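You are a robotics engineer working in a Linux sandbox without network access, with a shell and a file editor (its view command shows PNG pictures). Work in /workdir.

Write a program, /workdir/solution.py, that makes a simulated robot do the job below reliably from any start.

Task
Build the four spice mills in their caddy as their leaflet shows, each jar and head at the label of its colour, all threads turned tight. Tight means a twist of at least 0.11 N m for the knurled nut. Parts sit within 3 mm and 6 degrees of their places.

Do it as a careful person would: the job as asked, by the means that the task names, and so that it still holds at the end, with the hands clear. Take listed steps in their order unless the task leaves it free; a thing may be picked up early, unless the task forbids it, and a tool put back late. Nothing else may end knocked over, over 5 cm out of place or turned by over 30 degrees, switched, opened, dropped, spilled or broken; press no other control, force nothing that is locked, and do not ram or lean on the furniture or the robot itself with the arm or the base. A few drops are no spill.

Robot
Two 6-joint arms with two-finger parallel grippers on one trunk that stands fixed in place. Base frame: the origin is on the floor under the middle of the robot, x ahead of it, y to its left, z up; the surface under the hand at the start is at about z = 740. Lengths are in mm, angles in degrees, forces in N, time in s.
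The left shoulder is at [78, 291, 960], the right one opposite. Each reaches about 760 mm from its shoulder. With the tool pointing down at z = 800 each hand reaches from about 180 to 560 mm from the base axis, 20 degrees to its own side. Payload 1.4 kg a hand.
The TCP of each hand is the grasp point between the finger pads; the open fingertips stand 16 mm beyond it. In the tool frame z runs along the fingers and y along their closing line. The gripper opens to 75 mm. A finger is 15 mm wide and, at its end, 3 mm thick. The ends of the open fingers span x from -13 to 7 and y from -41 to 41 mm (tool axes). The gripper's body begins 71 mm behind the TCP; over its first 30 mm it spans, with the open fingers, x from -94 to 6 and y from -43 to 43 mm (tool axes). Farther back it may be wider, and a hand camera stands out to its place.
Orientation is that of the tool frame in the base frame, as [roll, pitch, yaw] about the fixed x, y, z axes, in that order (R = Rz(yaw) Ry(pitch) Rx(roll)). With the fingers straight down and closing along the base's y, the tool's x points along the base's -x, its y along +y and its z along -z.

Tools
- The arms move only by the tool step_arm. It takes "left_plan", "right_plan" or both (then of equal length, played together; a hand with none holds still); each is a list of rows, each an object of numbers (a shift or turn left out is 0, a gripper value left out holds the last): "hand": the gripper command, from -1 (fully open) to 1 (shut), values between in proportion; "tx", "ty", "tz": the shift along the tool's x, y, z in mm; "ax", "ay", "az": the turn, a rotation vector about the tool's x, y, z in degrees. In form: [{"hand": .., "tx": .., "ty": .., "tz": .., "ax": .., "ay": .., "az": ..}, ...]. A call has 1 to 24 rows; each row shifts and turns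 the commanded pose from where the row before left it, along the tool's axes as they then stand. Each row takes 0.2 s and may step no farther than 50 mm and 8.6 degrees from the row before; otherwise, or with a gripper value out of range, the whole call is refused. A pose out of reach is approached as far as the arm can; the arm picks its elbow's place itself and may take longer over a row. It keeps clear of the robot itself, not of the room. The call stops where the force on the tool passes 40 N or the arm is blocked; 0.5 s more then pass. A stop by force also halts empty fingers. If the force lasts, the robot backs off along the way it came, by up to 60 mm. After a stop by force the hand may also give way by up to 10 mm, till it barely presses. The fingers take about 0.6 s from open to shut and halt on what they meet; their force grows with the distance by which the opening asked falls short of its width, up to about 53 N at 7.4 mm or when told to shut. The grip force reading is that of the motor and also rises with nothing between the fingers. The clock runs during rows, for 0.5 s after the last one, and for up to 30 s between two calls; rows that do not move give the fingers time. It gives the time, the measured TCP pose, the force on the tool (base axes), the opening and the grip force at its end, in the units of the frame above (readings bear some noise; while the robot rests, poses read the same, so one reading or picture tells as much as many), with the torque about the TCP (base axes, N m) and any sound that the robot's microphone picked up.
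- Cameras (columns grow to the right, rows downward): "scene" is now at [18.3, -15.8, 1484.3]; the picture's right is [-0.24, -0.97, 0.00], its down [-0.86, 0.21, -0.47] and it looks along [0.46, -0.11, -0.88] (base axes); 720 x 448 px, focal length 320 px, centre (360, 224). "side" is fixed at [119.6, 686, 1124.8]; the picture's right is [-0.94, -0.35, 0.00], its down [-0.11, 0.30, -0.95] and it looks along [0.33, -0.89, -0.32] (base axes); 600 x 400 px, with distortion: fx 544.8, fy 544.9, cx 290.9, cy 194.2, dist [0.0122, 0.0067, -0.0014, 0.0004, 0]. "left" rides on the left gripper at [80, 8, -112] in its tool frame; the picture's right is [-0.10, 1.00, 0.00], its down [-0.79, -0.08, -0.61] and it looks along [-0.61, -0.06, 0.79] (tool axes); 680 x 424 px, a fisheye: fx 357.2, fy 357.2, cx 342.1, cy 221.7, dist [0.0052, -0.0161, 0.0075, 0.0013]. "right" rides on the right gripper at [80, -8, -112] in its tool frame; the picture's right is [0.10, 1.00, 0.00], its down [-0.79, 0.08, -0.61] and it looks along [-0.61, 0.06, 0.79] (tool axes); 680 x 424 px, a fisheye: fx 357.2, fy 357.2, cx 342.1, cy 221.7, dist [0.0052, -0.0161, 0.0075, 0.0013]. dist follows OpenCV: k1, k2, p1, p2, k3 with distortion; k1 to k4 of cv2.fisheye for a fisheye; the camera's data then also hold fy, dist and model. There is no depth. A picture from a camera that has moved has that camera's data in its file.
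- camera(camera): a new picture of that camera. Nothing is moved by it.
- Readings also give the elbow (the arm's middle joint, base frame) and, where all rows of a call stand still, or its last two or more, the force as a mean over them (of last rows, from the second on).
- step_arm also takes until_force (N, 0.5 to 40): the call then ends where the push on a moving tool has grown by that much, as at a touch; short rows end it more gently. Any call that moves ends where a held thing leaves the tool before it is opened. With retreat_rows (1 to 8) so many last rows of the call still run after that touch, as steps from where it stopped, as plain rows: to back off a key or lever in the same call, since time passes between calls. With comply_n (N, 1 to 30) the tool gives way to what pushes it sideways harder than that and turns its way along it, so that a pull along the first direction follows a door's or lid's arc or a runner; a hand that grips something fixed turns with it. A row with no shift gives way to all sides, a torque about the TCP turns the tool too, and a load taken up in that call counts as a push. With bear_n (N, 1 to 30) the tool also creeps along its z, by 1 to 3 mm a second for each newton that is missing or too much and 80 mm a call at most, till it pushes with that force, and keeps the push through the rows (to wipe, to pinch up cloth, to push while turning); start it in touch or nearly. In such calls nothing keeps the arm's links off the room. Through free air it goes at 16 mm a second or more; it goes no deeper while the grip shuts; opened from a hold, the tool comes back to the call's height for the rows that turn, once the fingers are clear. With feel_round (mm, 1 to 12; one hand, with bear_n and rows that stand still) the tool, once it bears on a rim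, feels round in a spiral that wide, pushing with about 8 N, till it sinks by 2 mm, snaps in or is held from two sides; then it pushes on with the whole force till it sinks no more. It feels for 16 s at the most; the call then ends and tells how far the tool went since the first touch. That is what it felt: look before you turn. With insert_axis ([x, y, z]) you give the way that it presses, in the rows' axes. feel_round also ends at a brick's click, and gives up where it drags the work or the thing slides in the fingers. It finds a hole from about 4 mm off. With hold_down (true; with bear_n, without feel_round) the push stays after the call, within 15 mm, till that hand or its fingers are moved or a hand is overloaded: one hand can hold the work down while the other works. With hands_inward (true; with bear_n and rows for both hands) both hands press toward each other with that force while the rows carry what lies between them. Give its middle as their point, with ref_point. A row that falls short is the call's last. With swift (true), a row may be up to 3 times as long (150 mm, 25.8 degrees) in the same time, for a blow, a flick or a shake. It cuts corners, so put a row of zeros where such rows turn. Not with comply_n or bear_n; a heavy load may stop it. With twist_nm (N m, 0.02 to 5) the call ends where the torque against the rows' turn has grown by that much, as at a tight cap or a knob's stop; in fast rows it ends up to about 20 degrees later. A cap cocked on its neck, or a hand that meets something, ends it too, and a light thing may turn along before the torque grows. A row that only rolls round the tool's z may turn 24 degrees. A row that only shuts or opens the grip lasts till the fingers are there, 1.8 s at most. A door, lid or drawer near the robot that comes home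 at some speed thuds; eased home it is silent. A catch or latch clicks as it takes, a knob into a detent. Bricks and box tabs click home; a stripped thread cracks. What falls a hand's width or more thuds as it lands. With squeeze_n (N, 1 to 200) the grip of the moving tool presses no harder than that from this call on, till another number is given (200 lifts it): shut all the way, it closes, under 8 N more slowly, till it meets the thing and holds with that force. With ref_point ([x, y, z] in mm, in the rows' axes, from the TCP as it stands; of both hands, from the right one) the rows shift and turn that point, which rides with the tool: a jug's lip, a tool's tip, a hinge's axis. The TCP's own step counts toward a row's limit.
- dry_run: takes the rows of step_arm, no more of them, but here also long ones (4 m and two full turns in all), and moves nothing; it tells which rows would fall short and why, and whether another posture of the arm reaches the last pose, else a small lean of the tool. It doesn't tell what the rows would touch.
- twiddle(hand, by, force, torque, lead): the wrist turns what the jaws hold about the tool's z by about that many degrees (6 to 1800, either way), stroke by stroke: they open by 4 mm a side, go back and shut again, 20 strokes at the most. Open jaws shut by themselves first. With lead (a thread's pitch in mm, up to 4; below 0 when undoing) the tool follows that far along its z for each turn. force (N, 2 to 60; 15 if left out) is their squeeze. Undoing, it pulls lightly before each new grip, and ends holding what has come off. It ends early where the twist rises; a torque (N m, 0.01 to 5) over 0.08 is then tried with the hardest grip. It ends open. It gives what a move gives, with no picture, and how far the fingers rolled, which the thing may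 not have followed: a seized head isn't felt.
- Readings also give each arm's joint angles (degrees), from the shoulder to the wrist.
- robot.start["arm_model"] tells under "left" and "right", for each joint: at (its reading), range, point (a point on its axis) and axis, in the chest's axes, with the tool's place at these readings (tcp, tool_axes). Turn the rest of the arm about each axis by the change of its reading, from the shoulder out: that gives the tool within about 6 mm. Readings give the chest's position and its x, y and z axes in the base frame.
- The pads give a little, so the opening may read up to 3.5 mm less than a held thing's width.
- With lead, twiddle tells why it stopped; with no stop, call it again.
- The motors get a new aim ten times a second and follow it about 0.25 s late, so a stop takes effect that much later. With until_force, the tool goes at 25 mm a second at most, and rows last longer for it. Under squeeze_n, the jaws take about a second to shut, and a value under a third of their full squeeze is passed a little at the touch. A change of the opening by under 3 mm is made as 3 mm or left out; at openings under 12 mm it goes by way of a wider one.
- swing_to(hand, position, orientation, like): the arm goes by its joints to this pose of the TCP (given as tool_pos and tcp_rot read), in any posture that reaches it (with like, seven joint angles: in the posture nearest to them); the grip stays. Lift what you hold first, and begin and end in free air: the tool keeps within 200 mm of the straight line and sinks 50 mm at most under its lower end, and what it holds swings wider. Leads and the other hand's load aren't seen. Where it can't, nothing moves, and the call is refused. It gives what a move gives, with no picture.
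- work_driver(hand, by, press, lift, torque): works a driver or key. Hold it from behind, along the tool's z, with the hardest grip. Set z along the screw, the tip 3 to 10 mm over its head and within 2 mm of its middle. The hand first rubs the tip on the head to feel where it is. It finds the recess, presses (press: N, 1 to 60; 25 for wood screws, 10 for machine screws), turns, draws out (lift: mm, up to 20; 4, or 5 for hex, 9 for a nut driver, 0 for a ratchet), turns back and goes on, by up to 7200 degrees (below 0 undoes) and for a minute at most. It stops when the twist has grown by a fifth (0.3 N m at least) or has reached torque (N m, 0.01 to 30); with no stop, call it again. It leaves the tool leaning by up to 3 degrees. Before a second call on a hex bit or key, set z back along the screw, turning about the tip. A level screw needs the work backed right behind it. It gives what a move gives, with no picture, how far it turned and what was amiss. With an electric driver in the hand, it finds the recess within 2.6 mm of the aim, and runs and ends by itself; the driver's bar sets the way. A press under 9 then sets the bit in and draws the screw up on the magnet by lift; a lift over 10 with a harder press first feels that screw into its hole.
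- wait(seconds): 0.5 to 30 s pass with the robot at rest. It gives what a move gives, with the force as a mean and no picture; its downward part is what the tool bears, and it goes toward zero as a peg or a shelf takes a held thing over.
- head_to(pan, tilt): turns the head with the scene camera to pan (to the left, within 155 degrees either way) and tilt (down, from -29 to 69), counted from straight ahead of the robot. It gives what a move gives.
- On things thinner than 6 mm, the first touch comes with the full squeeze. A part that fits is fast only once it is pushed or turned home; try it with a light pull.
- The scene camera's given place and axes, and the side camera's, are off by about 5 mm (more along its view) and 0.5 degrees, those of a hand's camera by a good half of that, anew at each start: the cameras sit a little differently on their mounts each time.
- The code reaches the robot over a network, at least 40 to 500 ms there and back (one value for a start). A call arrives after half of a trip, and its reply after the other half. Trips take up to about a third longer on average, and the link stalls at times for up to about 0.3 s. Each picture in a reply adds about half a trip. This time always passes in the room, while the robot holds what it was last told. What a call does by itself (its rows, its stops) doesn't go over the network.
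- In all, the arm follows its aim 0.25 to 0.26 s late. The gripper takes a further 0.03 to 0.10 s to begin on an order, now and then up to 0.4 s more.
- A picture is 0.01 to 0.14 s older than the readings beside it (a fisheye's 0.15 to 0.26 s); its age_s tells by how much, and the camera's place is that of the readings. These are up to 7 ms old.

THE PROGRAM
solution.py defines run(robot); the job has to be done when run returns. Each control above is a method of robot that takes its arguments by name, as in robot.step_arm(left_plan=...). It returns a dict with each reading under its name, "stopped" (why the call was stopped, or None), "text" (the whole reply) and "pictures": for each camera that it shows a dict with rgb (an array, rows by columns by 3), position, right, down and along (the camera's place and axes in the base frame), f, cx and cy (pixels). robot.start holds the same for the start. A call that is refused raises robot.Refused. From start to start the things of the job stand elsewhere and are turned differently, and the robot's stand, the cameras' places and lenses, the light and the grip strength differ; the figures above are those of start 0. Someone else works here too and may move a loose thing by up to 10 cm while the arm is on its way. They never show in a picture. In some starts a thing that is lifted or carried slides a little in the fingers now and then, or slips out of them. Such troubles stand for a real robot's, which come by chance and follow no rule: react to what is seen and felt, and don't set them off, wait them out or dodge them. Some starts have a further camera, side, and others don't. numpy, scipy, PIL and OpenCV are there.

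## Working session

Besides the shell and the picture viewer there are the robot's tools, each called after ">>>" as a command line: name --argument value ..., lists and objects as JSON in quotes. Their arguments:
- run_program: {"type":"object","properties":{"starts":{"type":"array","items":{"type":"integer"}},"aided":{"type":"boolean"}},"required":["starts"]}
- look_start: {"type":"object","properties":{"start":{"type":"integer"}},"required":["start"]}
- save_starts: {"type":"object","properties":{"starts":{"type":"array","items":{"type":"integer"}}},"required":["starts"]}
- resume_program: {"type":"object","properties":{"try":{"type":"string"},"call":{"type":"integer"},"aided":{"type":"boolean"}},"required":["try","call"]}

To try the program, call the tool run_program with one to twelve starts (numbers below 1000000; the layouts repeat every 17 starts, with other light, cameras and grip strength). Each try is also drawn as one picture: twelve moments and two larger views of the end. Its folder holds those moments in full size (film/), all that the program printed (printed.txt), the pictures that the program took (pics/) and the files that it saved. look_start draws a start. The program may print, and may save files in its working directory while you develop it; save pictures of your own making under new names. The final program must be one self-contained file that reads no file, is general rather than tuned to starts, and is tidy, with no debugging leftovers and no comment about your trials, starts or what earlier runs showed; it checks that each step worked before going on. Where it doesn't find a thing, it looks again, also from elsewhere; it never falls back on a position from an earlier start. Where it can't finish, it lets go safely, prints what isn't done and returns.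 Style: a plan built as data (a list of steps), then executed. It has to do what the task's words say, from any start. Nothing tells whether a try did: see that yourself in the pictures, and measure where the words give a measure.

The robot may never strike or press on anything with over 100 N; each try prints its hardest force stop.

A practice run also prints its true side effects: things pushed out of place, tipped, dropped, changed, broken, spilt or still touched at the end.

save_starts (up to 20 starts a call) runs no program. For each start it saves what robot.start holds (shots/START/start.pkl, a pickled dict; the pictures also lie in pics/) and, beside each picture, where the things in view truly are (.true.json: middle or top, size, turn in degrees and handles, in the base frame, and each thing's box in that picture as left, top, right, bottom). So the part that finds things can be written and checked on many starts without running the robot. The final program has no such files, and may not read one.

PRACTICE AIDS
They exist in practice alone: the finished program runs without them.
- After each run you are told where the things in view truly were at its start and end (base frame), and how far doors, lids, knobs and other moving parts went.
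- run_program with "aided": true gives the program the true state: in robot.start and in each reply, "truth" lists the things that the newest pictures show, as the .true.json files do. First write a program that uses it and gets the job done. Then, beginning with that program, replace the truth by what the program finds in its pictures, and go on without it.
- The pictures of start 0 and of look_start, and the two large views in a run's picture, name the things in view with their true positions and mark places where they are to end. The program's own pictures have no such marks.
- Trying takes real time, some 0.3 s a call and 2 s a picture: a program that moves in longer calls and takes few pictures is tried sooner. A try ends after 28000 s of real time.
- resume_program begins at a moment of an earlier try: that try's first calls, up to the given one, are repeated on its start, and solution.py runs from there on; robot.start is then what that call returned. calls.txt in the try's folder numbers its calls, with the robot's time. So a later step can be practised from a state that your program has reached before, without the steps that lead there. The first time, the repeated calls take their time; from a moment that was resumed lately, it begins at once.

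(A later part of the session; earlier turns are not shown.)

```bash
cd /workdir; cat src/45_find.py src/50_room.py
```

```text
# ---------------------------------------------------------------- the things of the job

TABLE = 740.0
AREA = (200, 800, -620, 380)
FLOOR, RIM = 12.0, 29.0
POCKETS = 78.0 * np.array([1.5, 0.5, -0.5, -1.5])
LABELS = -40.0
QUARTERS = about_z(np.arange(4) * np.pi / 2)
COLOURS = {"blue": (40, 80, 160), "red": (165, 45, 45), "black": (50, 50, 50), "green": (50, 125, 65)}


def rectangle(x, y, half_x, half_y, height):
    corners = [(x + a * half_x, y + b * half_y, height) for a, b in ((1, 1), (-1, 1), (-1, -1), (1, -1))]
    return [line(corners[k - 1], corners[k], count=5) for k in range(4)]


def pocket_wall(y, axes):
    """The top edges of a pocket's wall, each where it stands out against what lies behind."""
    return [line(axes @ (x, -24, RIM) + (0, y, 0), axes @ (x, 24, RIM) + (0, y, 0), axes @ unit(np.array([side, 0, 0.3])), 6)
            for x, side in ((24.7, 1), (29.5, -1))]


def jar_face(axes):
    edges = [((x, -18, z), (x, 18, z)) for x, z in ((22.5, 1.5), (21.3, 6.8), (22.6, 34.6), (22.6, 52.1))]
    edges += [((22.6, y, 35), (22.6, y, 52)) for y in (-18, 18)] + [((21, y, 8), (21, y, 64)) for y in (-21, 21)]
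    return [line(axes @ start, axes @ end, axes[:, 0], 6) for start, end in edges]


COLLAR = [rim(18.8, 91.3), rim(16.3, 91.3), rim(18.8, 79, 1), flanks((18.8, 79), (18.8, 91), 4), flanks((2.7, 96), (2.7, 118))]
GLASS = [edge for axes in QUARTERS for edge in jar_face(axes)]
OUTLINES = {
    "jar": COLLAR + GLASS,
    "ring": [rim(15.3, 17), rim(11.6, 17), rim(15.3, 0.7, 1), flanks((15.3, 1), (15.3, 17), 5)],
    "cone": [rim(7.45, 26, count=24), rim(3.3, 26, count=16), rim(10.1, 0, 1, 32),
             flanks((10.1, 0), (8.4, 15), 5), flanks((7.45, 16), (7.45, 26), 4)],
    "head": [rim(21.8, 30, 1, 40), rim(22.6, 28.9, 1, 40), rim(22.55, 29.5, -1, 64), rim(3, 30, count=16),
             rim(22.55, 0, 1, 64), flanks((22.6, 0), (22.6, 28))],
    "nut": [rim(7.9, 13.6, count=32), rim(11, 10.25, 1, 32, 1.0), rim(10.7, 0, 1, 32),
            flanks((10.7, 0), (11, 10.25), 3), flanks((11, 10.25), (7.9, 13.6), 2)],
    "caddy": [edge for y in POCKETS for axes in QUARTERS for edge in pocket_wall(y, axes)]
    + [edge for y in POCKETS for edge in rectangle(LABELS, y, 7.8, 30.8, FLOOR)],
}
HOLES = [shifted(rim(1.6, 30, count=8), 16.9 * outward) for outward in about_z(np.arange(12) * 30 * DEG)[:, 0]]
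# Solids: middle and half of the length, half width, rounding, bottom, top.
SOLIDS = {
    "jar": [(0, 21, 21, 1.5, 0, 77), (0, 0, 0, 18.8, 77, 91.3), (0, 0, 0, 2.7, 91, 119.5)],
    "ring": [(0, 0, 0, 15.2, 0, 17)],
    "cone": [(0, 0, 0, 9.8, 0, 5), (0, 0, 0, 8.3, 5, 15), (0, 0, 0, 7.3, 15, 26)],
    "head": [(0, 0, 0, 22.6, 0, 30)],
    "nut": [(0, 0, 0, 11, 0, 10.5), (0, 0, 0, 8.5, 10, 14)],
    "caddy": [(0, 29.5, 146.5, 0, 0, RIM), (-8, 43, 156, 0, 0, FLOOR)],
    "leaflet": [(77, 80, 215, 0, -100, 310)],
    "bench": [(0, 150, 500, 0, -300, 0)],
}
TOPS = {"jar": (91.3, [18.8, 16.3]), "head": (30, [22.5]), "ring": (17, [15.2, 11.2]), "cone": (26, [7.3, 3.2]), "nut": (12.5, [7.6, 11])}


class Thing:
    """A thing of a kind, with the place of its foot's middle, its axes and the things that it stands on."""

    colour, supports = None, ()

    def __init__(self, kind, place, axes=np.eye(3), score=0.0):
        self.kind, self.place, self.axes, self.score = kind, np.array(place, float), axes, score

    def __str__(self):
        return f"{self.colour} {self.kind}" if self.colour else self.kind

    @property
    def yaw(self):
        return np.arctan2(self.axes[1, 0], self.axes[0, 0])

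    def distance(self, points):
        x, y, z = np.moveaxis((points - self.place) @ self.axes, -1, 0)
        nearest = np.inf
        for middle, half_x, half_y, rounding, bottom, top in SOLIDS[self.kind]:
            a, b = np.abs(x - middle) - half_x, np.abs(y) - half_y
            aside = np.hypot(np.maximum(a, 0), np.maximum(b, 0)) + np.minimum(np.maximum(a, b), 0) - rounding
            nearest = np.minimum(nearest, np.maximum(aside, np.maximum(bottom - z, z - top)))
        return nearest

    def hull(self):
        """Points on its surface."""
        outward = circle(1, 0, 12)[1]
        return np.concatenate([outward * (rounding + 1.3 * half) + height * UP
                               for _, half, _, rounding, bottom, top in SOLIDS[self.kind] for height in (bottom, top)])

    def balls(self):
        return np.pad(self.place + self.hull() @ self.axes.T, ((0, 0), (0, 1)))


def covered_by(things):
    """A test of which points these things hide from a view."""
    def hidden(view, points):
        probes = points + np.geomspace(1.5, 220, 26)[:, None, None] * unit(view.place - points)
        probes = np.where(np.linalg.norm(probes - points, axis=-1, keepdims=True) < np.linalg.norm(view.place - points[0]), probes, view.place)
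        return np.any([(thing.distance(probes) < -1.0).any(0) for thing in things] + [np.zeros(len(points), bool)], 0)
    return hidden


def nearby(views, place, reach=430):
    return [view for view in views if np.linalg.norm(view.place - place) < reach]


def refine(thing, views, sideways=3.0, upward=0.0, edges=None, hidden=None):
    """Move and turn a standing thing to where its outline fits several views best."""
    edges = edges or OUTLINES[thing.kind]
    turning = {"jar": 3.0, "caddy": 1.0}.get(thing.kind, 0.0) * DEG * (edges is not COLLAR)
    for reach, rise, step in ((sideways, upward, 1.0), (0.75, min(upward, 0.75), 0.25)):
        match = Match(edges, views, thing.place, thing.axes, hidden)
        places = thing.place + lattice(span(reach, step), span(reach, step), span(rise, step))
        thing.place = places[match(places, thing.axes).argmax()]
        axes = about_z(span(1, 0.1) * turning) @ thing.axes
        scores = match(np.tile(thing.place, (len(axes), 1)), axes)
        thing.axes, thing.score = axes[scores.argmax()], scores.max()
    thing.seen = len(match.terms)
    return thing


def fit(thing, view, doubts, reach=4.0, hidden=None, frame=np.eye(3)):
    """The thing at that pose, near its present one, which fits a close view best.

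    `doubts` tell how well its place (mm) and its turn (degrees) along the axes of `frame` are known.
    """
    edges = OUTLINES[thing.kind]
    doubts = np.array(doubts) * [1, 1, 1, DEG, DEG, DEG] + 1e-9
    middle, own = SOLIDS[thing.kind][0][5] / 2 * UP, thing.axes
    sight = (view.place - thing.place - own @ middle) @ frame
    sight, pixel = unit(sight), np.linalg.norm(sight) / view.focal[0]
    firmness = sight / doubts[:3] ** 2

    def poses(changes):
        axes = turn(changes[:, 3:] @ frame.T) @ own
        return thing.place + changes[:, :3] @ frame.T + (own - axes) @ middle, axes

    def merit(match, changes):
        return 8 * match(*poses(changes)) - 2 * np.log1p((changes / doubts) ** 2 / 4).sum(1)

    def match_at(change):
        place, axes = poses(change[None])
        return Match(edges, [view], place[0], axes[0], hidden)

    def shifts(aside, along=0.0):
        steps = lattice(span(aside, 1.2 * pixel), span(aside, 1.2 * pixel), span(along, 5 * pixel))
        across = steps[:, :2] @ np.linalg.svd(sight[None])[2][1:]
        return np.pad(across + np.outer(steps[:, 2] - across @ firmness / (sight @ firmness), sight), ((0, 0), (0, 3)))

    changes = shifts(reach, min(2.5 / np.sqrt(sight @ firmness), 8))
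    mean = changes[merit(match_at(np.zeros(6)), changes).argmax()]
    if thing.kind == "head":
        edges, changes, trials = edges + HOLES, mean + shifts(1.2), []
        for own in thing.axes @ about_z(np.arange(0, 30, 1.5) * DEG):
            merits = merit(match_at(mean), changes)
            trials.append((merits.max(), own, changes[merits.argmax()]))
        _, own, mean = max(trials, key=lambda trial: trial[0])
    match, chance = match_at(mean), np.random.default_rng(0)
    spread = np.diag(np.minimum(doubts, [0.8] * 3 + [4 * DEG] * 3) ** 2)
    for _ in range(14):
        changes = mean + chance.standard_normal((240, 6)) @ np.linalg.cholesky(spread + np.diag((0.01 * doubts) ** 2)).T
        best = changes[np.argsort(-merit(match, changes))[:30]]
        mean, spread = best.mean(0), 0.3 * spread + 0.7 * (best - mean).T @ (best - mean) / len(best)
    place, axes = poses(mean[None])
    return Thing(thing.kind, place[0], axes[0], match(place, axes)[0])


def fit_slid(held, view):
    """A held thing that may have slid or swung between the fingers, at the pose that fits the hand's view best."""
    trials = []
    for swing in span(32, 4) * DEG:
        rot = turn(swing * view.tool[:, 1])
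        place, axes = view.tcp + rot @ (held.place - view.tcp), rot @ held.axes
        places = place + lattice(span(10, 0.7), [0], span(14, 0.7)) @ view.tool.T
        scores = Match(OUTLINES[held.kind], [view], place, axes)(places, axes)
        trials.append(Thing(held.kind, places[scores.argmax()], axes, scores.max()))
    return fit(max(trials, key=lambda trial: trial.score), view, (1.5, 0.4, 1.5, 0.4, 3, 0), 1.0, frame=view.tool)


def jar_axes(jar, views):
    turns = about_z(np.arange(-45, 45, 2.0) * DEG)
    return turns[np.argmax([Match(GLASS, views, jar.place, axes)(jar.place[None], axes)[0] for axes in turns])]


def level_cells(area, cell, height):
    return np.dstack(np.meshgrid(np.arange(*area[:2], cell), np.arange(*area[2:], cell), [height], indexing="ij"))


def level_field(views, height, area, cell):
    """The edges of all views, laid on one level and averaged."""
    cells, total, count = level_cells(area, cell, height), 0, 0
    for view in views:
        pixels = view.project(cells)
        near = np.linalg.norm(cells - view.place, axis=-1) < 450
        seen = cv2.erode((view.shows(pixels) & near).astype(np.uint8), np.ones((5, 5)))
        total, count = total + edge_field(sample(view.rgb, pixels), 0.8, 3.0, 0.05) * seen[..., None], count + seen
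    return cells, total / (count[..., None] + 2.0).astype(np.float32)


def correlate(field, points, tangents, cell):
    """Support, at each cell, of level edges about that cell."""
    half = int(np.abs(points[:, :2]).max() / cell) + 4
    kernel = np.zeros((2 * half + 1, 2 * half + 1, 2), np.float32)
    y, x = tangents[:, :2].T
    np.add.at(kernel, tuple((points[:, :2] / cell + half).round().astype(int).T), np.stack([y * y - x * x, -2 * x * y], -1))
    kernel = cv2.GaussianBlur(kernel, (0, 0), 0.7) / len(points)
    return sum(cv2.filter2D(field[..., k], -1, kernel[..., k], borderType=cv2.BORDER_CONSTANT) for k in (0, 1))


def candidates(kind, views, known=(), screens=(), area=AREA, count=10, upward=0.0, cell=1.25):
    """The likeliest standing things of a kind, the best first; known things and other screens may hide them."""
    height, radii = TOPS[kind]
    cells, field = level_field(views, TABLE + height, area, cell)
    support = correlate(field, *outline([rim(radius, 0, count=120) for radius in radii], UP), cell)
    peaks = np.argwhere(support == ndimage.maximum_filter(support, 15))
    found = []
    for row, column in peaks[np.argsort(-support[tuple(peaks.T)])]:
        thing = Thing(kind, cells[row, column] - height * UP)
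        if len(found) == count or any(other.distance(thing.place + 5 * UP) < 0.6 * max(radii) for other in [*known, *found]):
            continue
        near = nearby(views, thing.place)
        hidden = covered_by([other for other in [*known, *screens] if 0 < other.distance(thing.place + 5 * UP) < 220])
        if kind == "jar":
            thing.axes = jar_axes(refine(thing, near, 3, upward, COLLAR), near)
        found.append(refine(thing, near, 3, upward, hidden=hidden))
    return sorted(found, key=lambda thing: -thing.score)


def find_caddy(views, upward=8.0, cell=1.5):
    found = []
    for height in span(upward, 4):
        cells, field = level_field(views, TABLE + height + RIM, AREA, cell)
        points, tangents = outline(OUTLINES["caddy"], 1000 * UP)
        rims = points[:, 2] > 20
        for axes in about_z(span(45, 1.5) * DEG):
            support = correlate(field, points[rims] @ axes.T, tangents[rims] @ axes.T, cell)
            found.append(Thing("caddy", cells.reshape(-1, 3)[support.argmax()] - RIM * UP, axes, support.max()))
    caddy = max(found, key=lambda thing: thing.score)
    return refine(caddy, nearby(views, caddy.place), 7, 4 if upward else 0)


def colour_at(points, views, hidden):
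    """The usual colour at some points, over the views that show them."""
    colours = [np.zeros((0, 3))]
    for view in views:
        pixels = view.project(points)
        colours.append(sample(view.rgb, pixels[None])[0][view.shows(pixels) & ~hidden(view, points)])
    return np.median(np.concatenate(colours), 0)


def name_colours(seen):
    """Share out the four colours' names among four colours seen."""
    def hue(rgb):
        logs = np.log(np.array(rgb, float) + 8)
        return logs - logs.mean(-1, keepdims=True)
    unlike = np.linalg.norm(hue(seen)[:, None] - 0.7 * hue(list(COLOURS.values())), axis=-1)
    return [list(COLOURS)[k] for k in linear_sum_assignment(unlike ** 2)[1]]


# ---------------------------------------------------------------- keeping clear

def hand_balls(width):
    """Centres (tool frame) and radii of balls that stand for the hand, its wrist and its camera."""
    slices = [(16.5, -11, 3), (4, -17, 7), (-12, -28, 11), (-30, -42, 18), (-50, -64, 26), (-62, -90, 27)]
    balls = [(x, side * (width / 2 + y), z, 0) for z, back, thickness in slices
             for x in np.linspace(back, 6, 3) for y in (0, thickness) for side in (1, -1)]
    balls += [(x, y, -68, 2) for x in np.linspace(-92, 4, 5) for y in np.linspace(-40, 40, 5)]
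    balls += [(-44, 0, -110, 42), (-44, 0, -166, 48), (15, 0, -122, 12), (45, 0, -122, 12), (84, 0, -118, 24)]
    return np.array(balls, float)


class Room:
    """What stands on and round the table, and the grips that have failed there in the present step."""

    CELL = 5.0

    def __init__(self):
        self.things = [Thing("bench", (15, 0, 872))]
        self.free = None
        self.failed = []

    def without(self, *things):
        return [thing for thing in self.things if thing not in things]

    def parts(self, kind):
        return [thing for thing in self.things if thing.kind == kind]

    def map_table(self, views):
        """Note how far each spot of the table lies from anything that is not bare table or a known thing."""
        cells = level_cells(AREA, self.CELL, TABLE)
        apart = np.min([thing.distance(cells + 5 * UP) for thing in self.things if thing.kind in TOPS], 0)
        votes, count = 0, 0
        for view in views:
            pixels = view.project(cells)
            seen = view.shows(pixels)
            logs = np.log(sample(cv2.blur(view.rgb, (3, 3)), pixels) + 8.0)
            tint, bare = logs[..., 2] - logs[..., 0], seen & (apart > 8) & (apart < 20)
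            if bare.sum() > 30:
                usual = np.median(tint[bare])
                votes, count = votes + (seen & (np.abs(tint - usual) < max(0.5 * abs(usual), 0.08))), count + seen
        known = np.min([thing.distance(cells + 5 * UP) for thing in self.things], 0) < 12
        self.free = ndimage.distance_transform_edt((votes > 0.35 * count) | known) * self.CELL

    def bare_round(self, points):
        cells = (points[..., :2] - [AREA[0], AREA[2]]) / self.CELL
        return ndimage.map_coordinates(self.free, np.moveaxis(cells, -1, 0), order=1, mode="nearest")

    def gap(self, tcp, rot, balls, things=None):
        """The least room (mm) that balls in the tool's frame have, at each of several poses."""
        points = tcp[..., None, :] + balls[:, :3] @ np.swapaxes(rot, -1, -2)
        room = points[..., 2] - TABLE + 4
        low, high = points.reshape(-1, 3).min(0), points.reshape(-1, 3).max(0)
        for thing in self.things if things is None else things:
            if thing.kind not in TOPS or np.linalg.norm(np.clip(thing.place, low, high)[:2] - thing.place[:2]) < 90:
                room = np.minimum(room, thing.distance(points))
        return (room - balls[:, 3]).min(-1)

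    def crowding(self, tcp, rot, balls):
        """How far (mm) low parts of the hand come into the unknown things on the table."""
        points = tcp[..., None, :] + balls[:, :3] @ np.swapaxes(rot, -1, -2)
        depth = np.minimum(TABLE + 30 - points[..., 2], 8 - self.bare_round(points)) + balls[:, 3]
        return np.clip(depth.max(-1), 0, 10)


def find_leaflet(points, caddy):
    """The upright plane of features behind the caddy."""
    local = (points - caddy.place) @ caddy.axes
    local = local[(np.abs(local - [170, 0, 180]) < [140, 220, 130]).all(1)]
    terms, weights = np.c_[np.ones(len(local)), local[:, 1:]], np.ones(len(local))
    if len(local) < 100:
        return []
    for scale in (30, 10, 5, 3, 2, 2):
        plane = np.linalg.lstsq(terms * weights[:, None], local[:, 0] * weights, rcond=None)[0]
        weights = 1 / (1 + ((local[:, 0] - terms @ plane) / scale) ** 2)
    normal = unit(np.r_[1, -plane[1:]])
    level = unit(np.cross(UP, normal))
    return [Thing("leaflet", caddy.place + caddy.axes @ [plane[0], 0, 0], caddy.axes @ np.array([normal, level, np.cross(normal, level)]).T)]
```

```bash
cd /workdir; cat src/55_plan.py src/60_job.py
```

```text
# ---------------------------------------------------------------- choosing grips

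PAD = np.array([-1.0, 0.0, 11.0])
# The height of the fingertips over a thing's foot, its width there, the opening and the squeeze.
Hold = namedtuple("Hold", "height width opening squeeze")
GRIPS = {"jar": Hold(49, 44.7, 68, 30), "ring": Hold(8, 29.4, 46, 15), "cone": Hold(17.5, 14.3, 32, 25),
         "head": Hold(10, 44.7, 62, 18), "nut": Hold(2.5, 21.2, 38, 18)}
HOPELESS = 100.0
LEANS = np.arange(-15, 56, 5) * DEG
HEADINGS = span(135, 7.5) * DEG
RISES = np.array([0, 15, 30, 45, 65, 85, 105, 125, 150.0])


def grip_pose(kind, foot, rot):
    """Where the TCP stands when the tool, with these axes, holds a standing thing."""
    lowest = np.maximum(-(rot @ ([4.5, 0, 16] - PAD))[..., 2], -(rot @ ([-10, 0, 16] - PAD))[..., 2])
    return foot + (GRIPS[kind].height + lowest)[..., None] * UP - rot @ PAD


def lane(tcp, rot, rise):
    """The way out of a working pose: straight up at first, then also back along the tool."""
    rise = np.asarray(rise)[..., None]
    return tcp + np.minimum(rise, 45) * UP + np.maximum(rise - 45, 0) * unit(UP - rot[..., 2])


def posture_cost(arm, q):
    low, high = arm.chain.limits.T + arm.offsets
    tight = np.minimum(np.minimum(q - low, high - q).min(-1), (q[..., 2] - arm.offsets[2] - STRAIGHT - 12 * DEG) / 2) / DEG
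    return np.maximum(12 - tight, 0) / 8 + ((q[..., 4] / DEG - 90) / 45) ** 2 + (q[..., 5] / DEG / 90) ** 2


class Grip:
    """A way for an arm to hold a standing thing: the tool's axes, the length of its lane, and how far it can turn there."""

    def __init__(self, arm, lean, rot, rise, arc, cost):
        self.arm, self.lean, self.rot, self.rise, self.arc, self.cost = arm, lean, rot, rise, arc, cost

    def pose(self, thing, rise=0.0):
        return lane(grip_pose(thing.kind, thing.place, self.rot), self.rot, rise), self.rot


def free_arcs(room, arm, nut, rot, others):
    """For each lean and heading, how far the tool can turn clockwise about a nut."""
    free = True
    for rise in (-4, 14):
        tcp = grip_pose("nut", nut.place + rise * UP, rot)
        free &= arm.reaches(arm.chain.solve(tcp, rot)) & (room.gap(tcp, rot, hand_balls(GRIPS["nut"].opening), others) > 6)
    free = free.reshape(len(LEANS), -1)
    arcs = np.zeros(free.shape)
    for k in range(1, len(HEADINGS)):
        arcs[:, k] = (arcs[:, k - 1] + HEADINGS[k] - HEADINGS[k - 1]) * (free[:, k] & free[:, k - 1])
    return np.minimum(arcs, 180 * DEG).ravel()


def grips_at(room, arm, thing, beside):
    """The best grip for each lean on a thing, among the things beside it; its supports may be touched."""
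    headings = thing.yaw + span(180, 90) * DEG if thing.kind == "jar" else HEADINGS
    leans, headings = lattice(LEANS, headings).T
    rot = attitude(headings, leans)
    others = [other for other in beside if other not in thing.supports]
    screwed = thing.kind == "nut" and bool(thing.supports)
    arcs = free_arcs(room, arm, thing, rot, others) if screwed else np.full(len(rot), np.pi)
    tcp = lane(grip_pose(thing.kind, thing.place, rot)[:, None], rot[:, None], RISES)
    q = arm.chain.solve(tcp, np.broadcast_to(rot[:, None], tcp.shape + (3,)))
    reached = arm.reaches(q)
    kept = reached[:, :4].all(1) & (arcs > 50 * DEG)
    if not kept.any():
        return {}
    leans, arcs, rot, tcp, q, reached = leans[kept], arcs[kept], rot[kept][:, None], tcp[kept], q[kept], reached[kept]
    sideways = np.abs(wrap(headings[kept] - thing.yaw)) > 45 * DEG
    balls = hand_balls(GRIPS[thing.kind].opening)
    carried = thing.place + tcp - tcp[:, :1], thing.axes, np.pad(thing.hull(), ((0, 0), (0, 1)))
    gap = room.gap(tcp, rot, balls, others)
    gap[:, 1:] = np.minimum(gap, room.gap(*carried, others))[:, 1:]
    spare = np.minimum(room.gap(tcp, rot, balls, [*beside, thing]), room.gap(*carried, beside))
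    usable = np.cumprod(reached & (gap > 3), 1) * (RISES >= 45)
    end = np.argmax(usable * np.minimum(spare, 20), 1)
    every = np.arange(len(end))
    cost = (posture_cost(arm, q[:, 0]) + ((leans / DEG - 10) / 25) ** 2 + np.maximum(20 - spare[every, end], 0) / 4
            + np.maximum(10 - np.minimum.accumulate(gap, 1)[every, end], 0) / 3 + room.crowding(tcp[:, 0], rot[:, 0], balls) / 3
            + (np.pi - arcs) / (35 * DEG) + 5 * (sideways & (thing.kind == "jar") & bool(thing.supports)))
    for failed in room.failed:
        cost += 2 * (failed.arm is arm) * (np.linalg.norm(turn_of(rot[:, 0] @ failed.rot.T), axis=1) < 25 * DEG)
    best = {}
    for k in np.argsort(cost):
        if usable[k, end[k]] and spare[k, end[k]] > 8:
            best.setdefault(leans[k], Grip(arm, leans[k], rot[k, 0], RISES[end[k]], arcs[k], cost[k]))
    return best


def grips_on(room, arms, thing, beside):
    return {(arm.side, lean): grip for arm in arms.values() for lean, grip in grips_at(room, arm, thing, beside).items()}


def least_cost(grips):
    return min((grip.cost for grip in grips.values()), default=HOPELESS)


def best_pair(takes, gives):
    """The cost and the two grips of the cheapest pair that has arm and lean in common."""
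    pairs = [(takes[key].cost + gives[key].cost, takes[key], gives[key]) for key in takes if key in gives]
    return min(pairs, key=lambda pair: pair[0], default=(HOPELESS, None, None))


def free_spots(room, beside, radius, count=14):
    """Bare spots of the table, spread out, those near both arms first."""
    cells = level_cells(AREA, 10.0, TABLE).reshape(-1, 3)
    space = np.min([other.distance(cells + 5 * UP) for other in beside] + [room.bare_round(cells)], 0) - radius
    merit = np.hypot(cells[:, 0] - 330, cells[:, 1] + 50) - 4 * np.minimum(space, 40)
    spots = []
    for k in np.argsort(merit):
        if space[k] > 15 and len(spots) < count and all(np.linalg.norm(cells[k] - spot) > 55 for spot in spots):
            spots.append(cells[k])
    return spots


def stops_for(room, arms, thing, beside):
    """The thing as it would stand on each bare spot, with the grips on it there."""
    for spot in free_spots(room, beside, np.linalg.norm(thing.hull()[:, :2], axis=1).max()):
        for yaw in span(30, 30) * DEG if thing.kind == "jar" else [0.0]:
            stop = Thing(thing.kind, spot, about_z(yaw))
            yield stop, grips_on(room, arms, stop, beside)


def plan_carry(room, arms, thing, goal):
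    """The next leg on a thing's way to its goal: a grip to take it, a grip to give it and where it then stands.

    Where no one grip serves both ends well, the leg ends on a bare spot of the table.
    """
    beside = room.without(thing)
    takes, gives = grips_on(room, arms, thing, beside), grips_on(room, arms, goal, beside)
    legs = [(*best_pair(takes, gives), goal)]
    if legs[0][0] > least_cost(takes) + least_cost(gives) + 4:
        for stop, there in stops_for(room, arms, thing, beside):
            (first, take, put), (second, retake, _) = best_pair(takes, there), best_pair(there, gives)
            if take and retake:
                legs.append((3 + first + second - 0.5 * (put.cost + retake.cost), take, put, stop))
    _, take, give, end = min(legs, key=lambda leg: leg[0])
    if take is None:
        raise Trouble(f"no arm can {'bring' if takes else 'take'} the {thing}")
    return take, give, end


# ---------------------------------------------------------------- moving about and looking

# Poses for the first look round: TCP, heading, lean and sway.
SURVEY = {
    "right": [(290, -460, 950, -10, -6, 0), (400, -470, 920, 25, 25, 6), (430, -350, 900, -30, 38, -5), (330, -330, 900, 45, 0, 5),
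              (400, -260, 900, -55, 5, 0), (260, -200, 970, -15, -10, -8), (430, -180, 920, 5, 22, 8), (380, -120, 910, 70, 10, -6),
              (400, -60, 930, -40, 8, 0), (440, -20, 950, 15, 38, -6), (290, -30, 940, 45, -2, 8), (370, 70, 940, 10, 20, 0)],
    "left": [(280, 260, 970, -20, -8, 0), (420, 280, 940, -45, 15, 6), (450, 220, 950, 5, 38, -6), (370, 170, 930, 40, 5, 6),
             (260, 130, 960, -10, -6, -8), (430, 110, 930, -10, 20, 0), (380, 60, 930, -85, 8, -6), (450, 20, 940, -30, 40, 8),
             (370, 10, 930, 15, 14, 0), (290, -30, 940, -55, 4, 6), (380, -110, 925, -20, 30, -6)]}
SURE = {"jar": 0.65, "head": 0.85, "ring": 0.85, "cone": 0.78, "nut": 0.78, "caddy": 0.8}
OVERHEAD = 134.0


class Hands:
    """Both arms in their room; one works while the other waits aside."""

    def __init__(self, robot):
        self.arms = {side: Arm(robot, side) for side in ("left", "right")}
        self.room = Room()
        self.busy = None
        self.load = None

    def bulk(self, width):
        return hand_balls(width) if self.load is None else np.r_[hand_balls(width), self.load.balls()]

    def travel(self, arm, tcp, rot, width=None):
        """Go to a pose in free air, drawing up over all that stands on the table."""
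        if self.busy not in (None, arm):
            self.park()
        self.busy = arm
        ends, balls = (arm.links(), arm.joints_for(tcp, rot)), np.r_[self.bulk(arm.width), hand_balls(width or arm.width)]

        def drawn_up(q, share):
            high = q.copy()
            high[1:4] = 3 * DEG, 95 * DEG, min(q[1:4].sum() - 98 * DEG, arm.ranges()[1][3] - 6 * DEG)
            return q + share * (high - q)

        def poses(start, end):
            path = np.linspace(start, end, int(np.abs(end - start).max() / DEG / 2) + 2)
            return map(np.array, zip(*map(arm.chain.pose, path)))

        shares = (0, 0.1, 0.2, 0.35, 0.5, 0.75, 1)
        leads = [{share: self.room.gap(*poses(q, drawn_up(q, share)), balls) for share in shares} for q in ends]
        ways = []
        for pair in sorted(itertools.product(shares, shares), key=sum):
            vias = [drawn_up(q, share) for q, share in zip(ends, pair)]
            between = list(poses(*vias))
            if self.room.gap(*between, balls, []).min() < OVERHEAD and sum(pair) < 2:
                continue
            gap = np.r_[leads[0][pair[0]], self.room.gap(*between, balls), leads[1][pair[1]][::-1]]
            steps = np.arange(len(gap))
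            wanted = np.minimum(24, np.minimum(gap[0] + 1.5 * steps, gap[-1] + 1.5 * steps[::-1]) - 4)
            ways.append(((gap - wanted).min(), vias))
            DEV.setdefault('gaps', {})[ways[-1][0]] = gap  #DEV
            if ways[-1][0] > 0:
                break
        spare, vias = max(ways, key=lambda way: way[0])
        g = DEV.pop('gaps')[spare]; spare < 0 and note('TIGHT WAY', round(spare, 1), 'least', round(g.min(), 1), 'at', g.argmin(), 'of', len(g))  #DEV
        if spare < -14:
            raise Trouble(f"the {arm.side} arm has no free way")
        goals = [via for via, end in zip(vias, ends) if np.abs(via - end).max() > DEG]
        arm.sweep(*goals, ends[1], hand=None if width is None else 1 - width / 37.5)

    def park(self):
        if self.busy is not None:
            self.travel(self.busy, *self.busy.aside)
            self.busy = None

    def look_at(self, place, unlike=(), distance=230, arms=None):
        """A new view of a place, from a clear line of sight and another side than some earlier views."""
        heading, lean, away = lattice(span(120, 15) * DEG, np.arange(-10, 51, 10) * DEG, distance + np.array([0, 50, 100, 160])).T
        rot = attitude(heading, lean)
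        sight = rot @ [-np.sin(17 * DEG), 0, np.cos(17 * DEG)]
        eye = place - away[:, None] * sight
        tcp = eye - rot @ [80, 0, -112]
        probes = place - np.arange(20, 200, 12.0)[:, None, None] * sight
        blocking = [thing for thing in self.room.things if thing.distance(place) > 12 or thing.kind not in TOPS]
        cost = away / 100 + ((np.arccos(-sight[:, 2]) / DEG - 35) / 25) ** 2
        cost += np.clip(12 - np.min([thing.distance(probes).min(0) for thing in blocking], 0), 0, 20) / 5
        for view in unlike:
            cost += np.maximum(40 - np.arccos(np.clip(sight @ unit(place - view.place), -1, 1)) / DEG, 0) / 12
        cost[self.room.gap(tcp, rot, hand_balls(75)) < 28] = np.inf
        choices = []
        for arm in arms or self.arms.values():
            q = arm.chain.solve(tcp, rot)
            total = np.where(arm.reaches(q), cost + 0.5 * posture_cost(arm, q) + 1.0 * (arm is not self.busy), np.inf)
            choices.append((total.min(), arm, total.argmin()))
        total, arm, k = min(choices, key=lambda choice: choice[0])
        if total == np.inf:
            return []
        self.travel(arm, tcp[k], rot[k], 75)
        return [arm.look()]

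    def move_frame(self, rot, shift, views):
        """Turn and shift the frame in which the arms, some views and the things are told."""
        for arm in self.arms.values():
            arm.chain.tilt, arm.chain.shift = rot @ arm.chain.tilt, rot @ arm.chain.shift + shift
        for view in views:
            view.tcp, view.tool = rot @ view.tcp + shift, rot @ view.tool
            view.place, view.axes = rot @ view.place + shift, rot @ view.axes
        for thing in self.room.things[1:]:
            thing.place = rot @ thing.place + shift

    def look_round(self):
        views = []
        for arm in self.arms.values():
            arm.hold_still()
            arm.sweep(arm.chain.solve(*arm.aside))
        for side, poses in SURVEY.items():
            arm = self.arms[side]
            for *tcp, heading, lean, sway in poses:
                arm.sweep(arm.chain.solve(np.array(tcp, float), attitude(heading * DEG, lean * DEG) @ turn([sway * DEG, 0, 0])))
                views.append(arm.look())
            arm.sweep(arm.chain.solve(*arm.aside))
        return views

    def take_stock(self, views, upward=0.0):
        """List the parts that the views show for sure; gives the doubtful ones that might make up the full count."""
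        jars = self.room.parts("jar")
        self.room.things = [thing for thing in self.room.things if thing.kind not in TOPS]
        doubtful = []
        for kind in TOPS:
            found = candidates(kind, views, self.room.things, jars if kind == "jar" else (), upward=upward)
            sure = [thing for thing in found if thing.score > SURE[kind] and thing.seen > 1][:4]
            note(kind, [(t.place.round().tolist(), round(t.score, 2), t.seen) for t in found[:6]])  #DEV
            self.room.things += sure
            doubtful += [thing for thing in found if thing not in sure][:2 * (4 - len(sure))]
        return doubtful

    def survey(self):
        """Calibrate the arms, level their frame on the table and find everything."""
        views = self.look_round()
        points = calibrate(self.arms, views)
        self.caddy = find_caddy(views)
        if self.caddy.score < SURE["caddy"]:
            raise Trouble("the caddy was not found")
        self.room.things += [self.caddy] + find_leaflet(points, self.caddy)
        self.move_frame(np.eye(3), (TABLE - self.caddy.place[2]) * UP, views)
        self.take_stock(views, upward=4)
        marks = np.array([thing.place for thing in self.room.things if thing.kind in ("caddy", "ring", "cone", "head")])
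        middle = marks.mean(0)
        slope = np.linalg.lstsq(np.r_[marks[:, :2] - middle[:2], 100 * np.eye(2)], np.r_[marks[:, 2] - middle[2], 0, 0], rcond=None)[0]
        rot = turn([-slope[1], slope[0], 0])
        self.move_frame(rot, np.r_[middle[:2], TABLE] - rot @ middle, views)
        note('level', slope / DEG, middle, [round(t.place[2] - TABLE, 1) for t in self.room.things[1:]])  #DEV
        corners = [(-120, 330), (0, 330), (120, 290), (65, 100), (65, -100), (120, -290), (0, -330), (-120, -330)]
        for x, y in corners * 2:
            place = self.caddy.place + self.caddy.axes @ [x, y, 10]
            good = [view for view in nearby(views, place, 330) if view.shows(view.project(place[None]))[0]
                    and not covered_by(self.room.things)(view, place[None])[0]]
            if len(good) < 3:
                views += self.look_at(place, good, 260)
        for _ in range(3):
            doubtful = self.take_stock(views)
            if not doubtful:
                break
            for thing in doubtful:
                views += self.look_at(thing.place, nearby(views, thing.place, 300))
        refine(self.caddy, nearby(views, self.caddy.place), 1, 1, hidden=covered_by(self.room.without(self.caddy)))
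        self.room.map_table(views)
        self.name_things(views)
        return views

    def name_things(self, views):
        patch = lattice(span(1, 0.5), span(1, 0.5))
        spots = {"head": circle(10, 30, 12)[0],
                 "jar": np.concatenate([np.c_[np.full(25, 22.5), patch * [15, 7] + [0, 40.5]] @ axes for axes in QUARTERS])}
        for kind, points in spots.items():
            things = self.room.parts(kind)
            hidden = covered_by(self.room.things)
            seen = [colour_at(thing.place + points @ thing.axes.T, nearby(views, thing.place), hidden) for thing in things]
            for thing, colour in zip(things, name_colours(seen)):
                thing.colour = colour
            note(kind, seen, [t.colour for t in things])  #DEV
        labels = [self.caddy.place + np.c_[patch * [6, 28] + [LABELS, y], np.full(25, FLOOR)] @ self.caddy.axes.T for y in POCKETS]
        seen = [colour_at(points, nearby(views, self.caddy.place), covered_by(self.room.things)) for points in labels]
        self.pockets = dict(zip(name_colours(seen), POCKETS))
        note('pockets', seen, self.pockets)  #DEV
```

```bash
cd /workdir; cat src/70_skills.py
```

```text
# ---------------------------------------------------------------- taking and giving

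# What a part is aimed by, and its seat over that thing's foot; over the seat, the heights of its mouth, aim and release.
WayIn = namedtuple("WayIn", "base seat mouth aim release")
WAYS_IN = {"jar": WayIn("caddy", FLOOR, 16, 32, 0), "ring": WayIn("jar", 85, 6.3, 45, 0.5), "cone": WayIn("jar", 85, 34.5, 50, 4),
           "head": WayIn("jar", 83, 9, 45, 0.5), "nut": WayIn("head", 30, 5.8, 22, 0)}
NUDGES = [(0, 0), (0, 0), (1.5, 0), (-1.5, 0), (0, 1.5), (0, -1.5), (3, 0), (-3, 0)]
FAINT = 0.5


class Missing(Trouble):
    """A thing is not where it was last seen."""

    def __init__(self, thing):
        super().__init__(f"the {thing} is not where it was")
        self.thing = thing


def base_of(part):
    return next(thing for thing in part.supports if thing.kind == WAYS_IN[part.kind].base)


class Skills(Hands):
    """Taking, bringing and screwing, each steered by the hand's camera."""

    def __init__(self, robot):
        super().__init__(robot)
        self.mills = {colour: [] for colour in COLOURS}
        self.carried = self.grip = self.threaded = self.unchecked = None

    def in_hand(self, arm):
        tcp, rot = arm.pose()
        return Thing(self.load.kind, tcp + rot @ self.load.place, rot @ self.load.axes)

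    def hold(self, arm, thing):
        tcp, rot = arm.pose()
        self.load = Thing(thing.kind, (thing.place - tcp) @ rot, rot.T @ thing.axes)

    def holds(self, arm, kind):
        return abs(arm.width - GRIPS[kind].width) < 3

    def spot(self, view, thing, doubt=3.0, hiding=()):
        """Correct where a standing thing is by a close view; gives the shift."""
        turning = {"jar": 1.0, "caddy": 0.15}.get(thing.kind, 0.0) * doubt
        found = fit(thing, view, (doubt, doubt, 0, 0, 0, turning), 2 + doubt, covered_by([*self.room.without(thing), *hiding]))
        note('spot', thing, found.place - thing.place, round((found.yaw - thing.yaw) / DEG, 1), round(found.score, 2))  #DEV
        snap(f'spot {thing.kind} {found.score:.2f}', view, found, *hiding)  #DEV
        if found.score < FAINT:
            raise Missing(thing)
        shift = found.place - thing.place
        thing.place, thing.axes = found.place, found.axes
        return shift

    def check_neighbours(self, view, thing):
        """Make sure that the loose things round a thing still stand where they did."""
        scores = []  #DEV
        for other in self.room.without(thing):
            if other.kind in TOPS and not other.supports and np.linalg.norm(other.place - view.place) < 300:
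                match = Match(OUTLINES[other.kind], [view], other.place, other.axes, covered_by(self.room.without(other)))
                whole = len(outline(OUTLINES[other.kind], (view.place - other.place) @ other.axes)[0])
                if match.count > 0.8 * whole:
                    score = match(other.place + lattice(span(5, 1), span(5, 1), [0]), other.axes).max()
                    scores.append((other.kind, round(float(score), 2)))  #DEV
                    if score < 0.4:
                        snap(f'neighbour {other.kind} {score:.2f}', view, other)  #DEV
                        raise Missing(other)
        note('neighbours', scores)  #DEV

    def check_load(self, arm, view):
        """Correct how the load sits in the fingers by a view."""
        held = self.in_hand(arm)
        if not self.holds(arm, held.kind):
            snap(f'lost {held.kind}', view, held)  #DEV
            raise Trouble(f"the {held} has slipped out")
        found = fit(held, view, (1.0, 0.4, 0.7, 0.4, 2, 0), 3.0, frame=view.tool)
        if found.score < 0.85:
            found = max(found, fit_slid(held, view), key=lambda thing: thing.score)
        note('load', found.kind, (found.place - held.place) @ view.tool, turn_of(view.tool.T @ found.axes @ held.axes.T @ view.tool) / DEG, round(found.score, 2), arm.width)  #DEV
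        snap(f'load {found.kind} {found.score:.2f}', view, found)  #DEV
        self.hold(arm, found)

    def take(self, thing, grip):
        """Go down a grip's lane, shut the fingers on a thing and lift it."""
        arm, hold, self.grip = grip.arm, GRIPS[thing.kind], grip
        self.travel(arm, *grip.pose(thing, grip.rise), hold.opening)
        view, yaw = arm.look(), thing.yaw
        self.spot(view, thing)
        self.check_neighbours(view, thing)
        if thing.kind == "jar":
            grip.rot = about_z(thing.yaw - yaw) @ grip.rot
        if grip.rise > 45:
            arm.glide(*grip.pose(thing, 45))
            self.spot(arm.look(), thing)
        arm.glide(*grip.pose(thing, 3), free=False)
        self.spot(arm.look(), thing, 2.0)
        tcp, rot = grip.pose(thing, 1)
        arm.settle(tcp + rot @ PAD, rot, PAD, (1.2, 1.2, 1.2, 2, 2, 2.5), 3)
        miss = arm.miss(tcp + rot @ PAD, rot, PAD)
        note('take miss', miss, felt(arm))  #DEV
        if np.linalg.norm(miss[:3]) > 4:
            raise Trouble(f"the fingers do not get down to the {thing}")
        arm.shut(hold.squeeze)
        note('shut', felt(arm))  #DEV
        if not self.holds(arm, thing.kind):
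            raise Trouble(f"the fingers did not get hold of the {thing}")
        self.hold(arm, thing)
        self.load.place[1] = 0
        self.carried = thing
        self.room.things.remove(thing)
        self.leave(thing, grip)
        note('lifted', self.load.place, felt(arm))  #DEV

    def leave(self, thing, grip):
        for rise in sorted({45, grip.rise}):
            grip.arm.glide(*grip.pose(thing, rise))

    def withdraw(self, arm):
        """Draw the hand up out of wherever it is."""
        tcp, rot = arm.pose()
        way = lane(tcp, rot, RISES)
        usable = np.cumprod(arm.reaches(arm.chain.solve(way, np.tile(rot, (len(way), 1, 1))), 0.0))
        end = RISES[np.argmax(usable * (100 + np.minimum(self.room.gap(way, rot, self.bulk(arm.width)), 20)))]
        for rise in sorted({min(end, 45), end} - {0}):
            arm.glide(lane(tcp, rot, rise), rot)

    def tool_for(self, goal, rot):
        """The pose of the tool, near these axes, that brings the load to a goal."""
        axes = rot @ self.load.axes
        rot = turn(np.cross(axes[:, 2], goal.axes[:, 2])) @ rot
        if goal.kind == "jar":
            axes = goal.axes.T @ rot @ self.load.axes
            rot = about_z(-wrap(np.arctan2(axes[1, 0], axes[0, 0]), np.pi / 2)) @ rot
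        return goal.place - rot @ self.load.place, rot

    def sight(self, arm, goal, doubt, resting=None):
        """Correct the load and its goal by one view; a load that rests on the mouth also tells the goal's height."""
        view = arm.look()
        self.check_load(arm, view)
        if goal.supports:
            base, held = base_of(goal), self.in_hand(arm)
            offset = (goal.place - base.place) @ base.axes
            if resting is not None:
                error = np.clip(held.place[2] - goal.place[2] - resting, -3, 3) * UP
                view.place, held.place = view.place - error, held.place - error
            self.spot(view, base, doubt, [held])
            goal.place, goal.axes = base.place + base.axes @ offset, base.axes

    def lower(self, grip, goal, height, nudge=(0, 0)):
        """Steer the load toward a height over its goal; gives how far aside and how high it then stands."""
        arm, rot = grip.arm, self.tool_for(goal, grip.rot)[1]
        aim = goal.place + np.cross(rot[:, 1], UP) * nudge[0] + rot[:, 1] * nudge[1]
        arm.steer(aim + height * UP, rot, self.load.place, free=False)
        offset = self.in_hand(arm).place - aim
        note('lower', round(height, 1), nudge, offset, felt(arm))  #DEV
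        return np.linalg.norm(offset[:2]), offset[2]

    def bring(self, grip, goal, aim):
        """Carry the load down a grip's lane to a height from which its goal is seen well."""
        arm, self.grip = grip.arm, grip
        tcp, rot = self.tool_for(goal, grip.rot)
        self.travel(arm, lane(tcp, rot, grip.rise), rot)
        self.sight(arm, goal, 3.0)
        if grip.rise > aim + 10:
            for rise in sorted({max(aim, 45), aim}, reverse=True):
                tcp, rot = self.tool_for(goal, grip.rot)
                arm.glide(lane(tcp, rot, rise), rot)
            self.sight(arm, goal, 2.0)

    def home_in(self, grip, goal, mouth, nudge=(0, 0)):
        """Bring the load to just over the mouth of its goal, correcting its aim as it sinks."""
        tcp, rot = self.tool_for(goal, grip.rot)
        grip.arm.glide(tcp + (mouth + 7) * UP, rot, 4, free=False)
        self.sight(grip.arm, goal, 1.0)
        for height in (4.5, 3, 2):
            if self.lower(grip, goal, mouth + height, nudge)[0] < 0.8:
                break

    def enters(self, grip, goal, nudge):
        """Come down gently on the mouth of a goal; tells whether the load went in."""
        mouth = WAYS_IN[goal.kind].mouth
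        self.home_in(grip, goal, mouth, nudge)
        for depth in (5.5, 7.5):
            aside, height = self.lower(grip, goal, mouth - depth, nudge)
            if aside > 4 or height < max(mouth - 4.5, 2.8):
                return aside <= 4
        return False

    def insert(self, grip, goal):
        """Bring the load through its mouth down to its seat, aiming anew where it is held up."""
        way = WAYS_IN[goal.kind]
        self.bring(grip, goal, way.aim)
        if not any(self.enters(grip, goal, nudge) for nudge in NUDGES):
            raise Trouble(f"the {goal} does not go in")
        if self.in_hand(grip.arm).place[2] > goal.place[2] + way.release + 2.5:
            tcp, rot = self.tool_for(goal, grip.rot)
            grip.arm.glide(tcp + way.release * UP, rot, 3, free=False)
            note('seated', self.in_hand(grip.arm).place - goal.place, felt(grip.arm))  #DEV
            if self.in_hand(grip.arm).place[2] > goal.place[2] + way.release + 4:
                raise Trouble(f"the {goal} sticks on its way in")

    def let_go(self, arm, goal):
        """Open the fingers, and note that what they carried now stands at a goal."""
        arm.open(GRIPS[goal.kind].width + 15)
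        thing = self.carried
        self.carried = self.load = self.threaded = None
        thing.place, thing.axes, thing.supports = goal.place, goal.axes, goal.supports
        self.room.things.append(thing)
        if thing.supports:
            self.mills[goal.colour].append(thing)
            self.unchecked = thing

    def set_down(self, grip, stop):
        """Stand the load on the table."""
        self.bring(grip, stop, 45)
        self.home_in(grip, stop, 0)
        if all(self.lower(grip, stop, height)[1] > 3 for height in (-1, -3)):
            raise Trouble(f"something lies under the {stop}")
        self.let_go(grip.arm, stop)
        self.leave(stop, grip)

    def seating(self, view, part):
        """How high (mm) and how aslant (degrees) a part stands in its seat, by a view."""
        base = base_of(part)
        level = base.place[2] + WAYS_IN[part.kind].seat
        part.place = part.place + self.spot(view, base, 2.0)
        if part.kind != "jar":
            part.place[:2] = base.place[:2]
        play = {"jar": (1.2, 1.2, 3, 2, 2, 2), "nut": (0.15, 0.15, 2, 0.5, 0.5, 0)}.get(part.kind, (0.4, 0.4, 3, 2, 2, 0))
        found = fit(part, view, play, 4, covered_by(self.room.without(part)))
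        height, slant = found.place[2] - level, np.arccos(found.axes[2, 2]) / DEG
        note('seating', part, found.place - part.place, 'height', round(height, 2), 'slant', round(slant, 1), 'score', round(found.score, 2))  #DEV
        snap(f'seat {part.kind} {found.score:.2f} h{height:.1f}', view, found, base)  #DEV
        if found.score < FAINT:
            raise Missing(part)
        part.place[2] = found.place[2] if part.kind == "nut" or height > 3.2 else level
        if part.kind == "jar":
            part.place[:2], part.axes = found.place[:2], about_z(found.yaw)
        return height, slant

    def sits_right(self, view, part):
        height, slant = self.seating(view, part)
        return height < {"jar": 6.0, "nut": 7.5}.get(part.kind, 3.2) and slant < 5

    def swing(self, arm, place, point, rot, start, end):
        """Turn the tool about the upright through a place, where a point of the tool stays."""
        rots = about_z(np.r_[np.linspace(start, end, int(abs(end - start) / DEG / 6.5) + 2)[1:], end]) @ rot
        arm.follow(arm.joints_for(place - rots @ point, rots), free=False)
        return arm.reply[arm.side + "_moment"][2]

    def centred(self, grip, goal, resting):
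        """How far (mm) the nut in hand, as it rests at a height on its spindle, is seen to stand aside."""
        self.sight(grip.arm, goal, 1.5, resting)
        offset = self.in_hand(grip.arm).place - goal.place
        note('nut offset', offset)  #DEV
        return np.linalg.norm(offset[:2])

    def start_thread(self, grip, goal):
        """Set the nut in hand on its spindle and give it a first turn."""
        arm, way = grip.arm, WAYS_IN["nut"]
        self.bring(grip, goal, way.aim)
        for _ in range(3):
            self.home_in(grip, goal, way.mouth)
            for nudge in NUDGES:
                self.lower(grip, goal, way.mouth - 2.5, nudge)
                self.lower(grip, goal, way.mouth - 4.5, nudge)
                if self.centred(grip, goal, way.mouth) < 0.9:
                    break
            rot, point = self.tool_for(goal, grip.rot)[1], self.load.place
            self.threaded = goal
            self.swing(arm, goal.place + (way.mouth - 4.5) * UP, point, rot, 0, -grip.arc)
            note('first turn', self.in_hand(arm).place - goal.place, felt(arm))  #DEV
            if self.centred(grip, goal, way.mouth - 0.8) < 1.5:
                goal.place[2] += 5
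                self.let_go(arm, goal)
                self.swing(arm, goal.place + 5 * UP, point, rot, -grip.arc, 0)
                return
            self.swing(arm, goal.place + way.mouth * UP, point, rot, -grip.arc, 0)
            self.threaded = None
        raise Trouble("the nut does not take its thread")

    def turn_tight(self, nut, grip):
        """Turn a nut down stroke by stroke, till it lies on its head and the twist has grown well past tight."""
        arm, rot = grip.arm, grip.rot
        point = (nut.place - grip.pose(nut)[0]) @ rot
        running, squeeze, twisted, idle = [0.06], 30, False, 0
        for _ in range(45):
            height, _ = self.seating(arm.look(), nut)
            if twisted and height < 1.5:
                return
            idle += height < 0.4 or twisted
            if idle > 2:
                squeeze, idle = min(squeeze + 10, 50), 0
            arm.settle(nut.place + 1.5 * UP, rot, point, (1.0, 1.0, 1.2, 2, 2, 5), 3)
            arm.shut(squeeze)
            if not self.holds(arm, "nut"):
                raise Trouble("the fingers did not get hold of the nut")
            tcp, now = arm.pose()
            held, twists, angle = (nut.place - tcp) @ now * [1, 0, 1], [], 0.0
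            before = felt(arm)  #DEV
            for end in np.linspace(0, -grip.arc, 2 if height > 1.5 else int(grip.arc / DEG / 35) + 2)[1:]:
                twists.append(self.swing(arm, nut.place - 1.0 * UP, held, rot, angle, end))
                angle, twisted = end, (np.array(twists) > np.median(running) + 0.15).sum() >= 2
                if twisted:
                    break
            if height > 1.5:
                running += twists
            note('stroke', round(height, 2), squeeze, 'twists', twists, 'held', held - point, self.in_tool(arm, held) - nut.place, before, felt(arm))  #DEV
            arm.open(GRIPS["nut"].opening)
            self.swing(arm, nut.place + 4 * UP, point, rot, angle, 0)
        raise Trouble("the nut does not get tight")

    def in_tool(self, arm, point):  #DEV
        tcp, rot = arm.pose(); return tcp + rot @ point  #DEV
```

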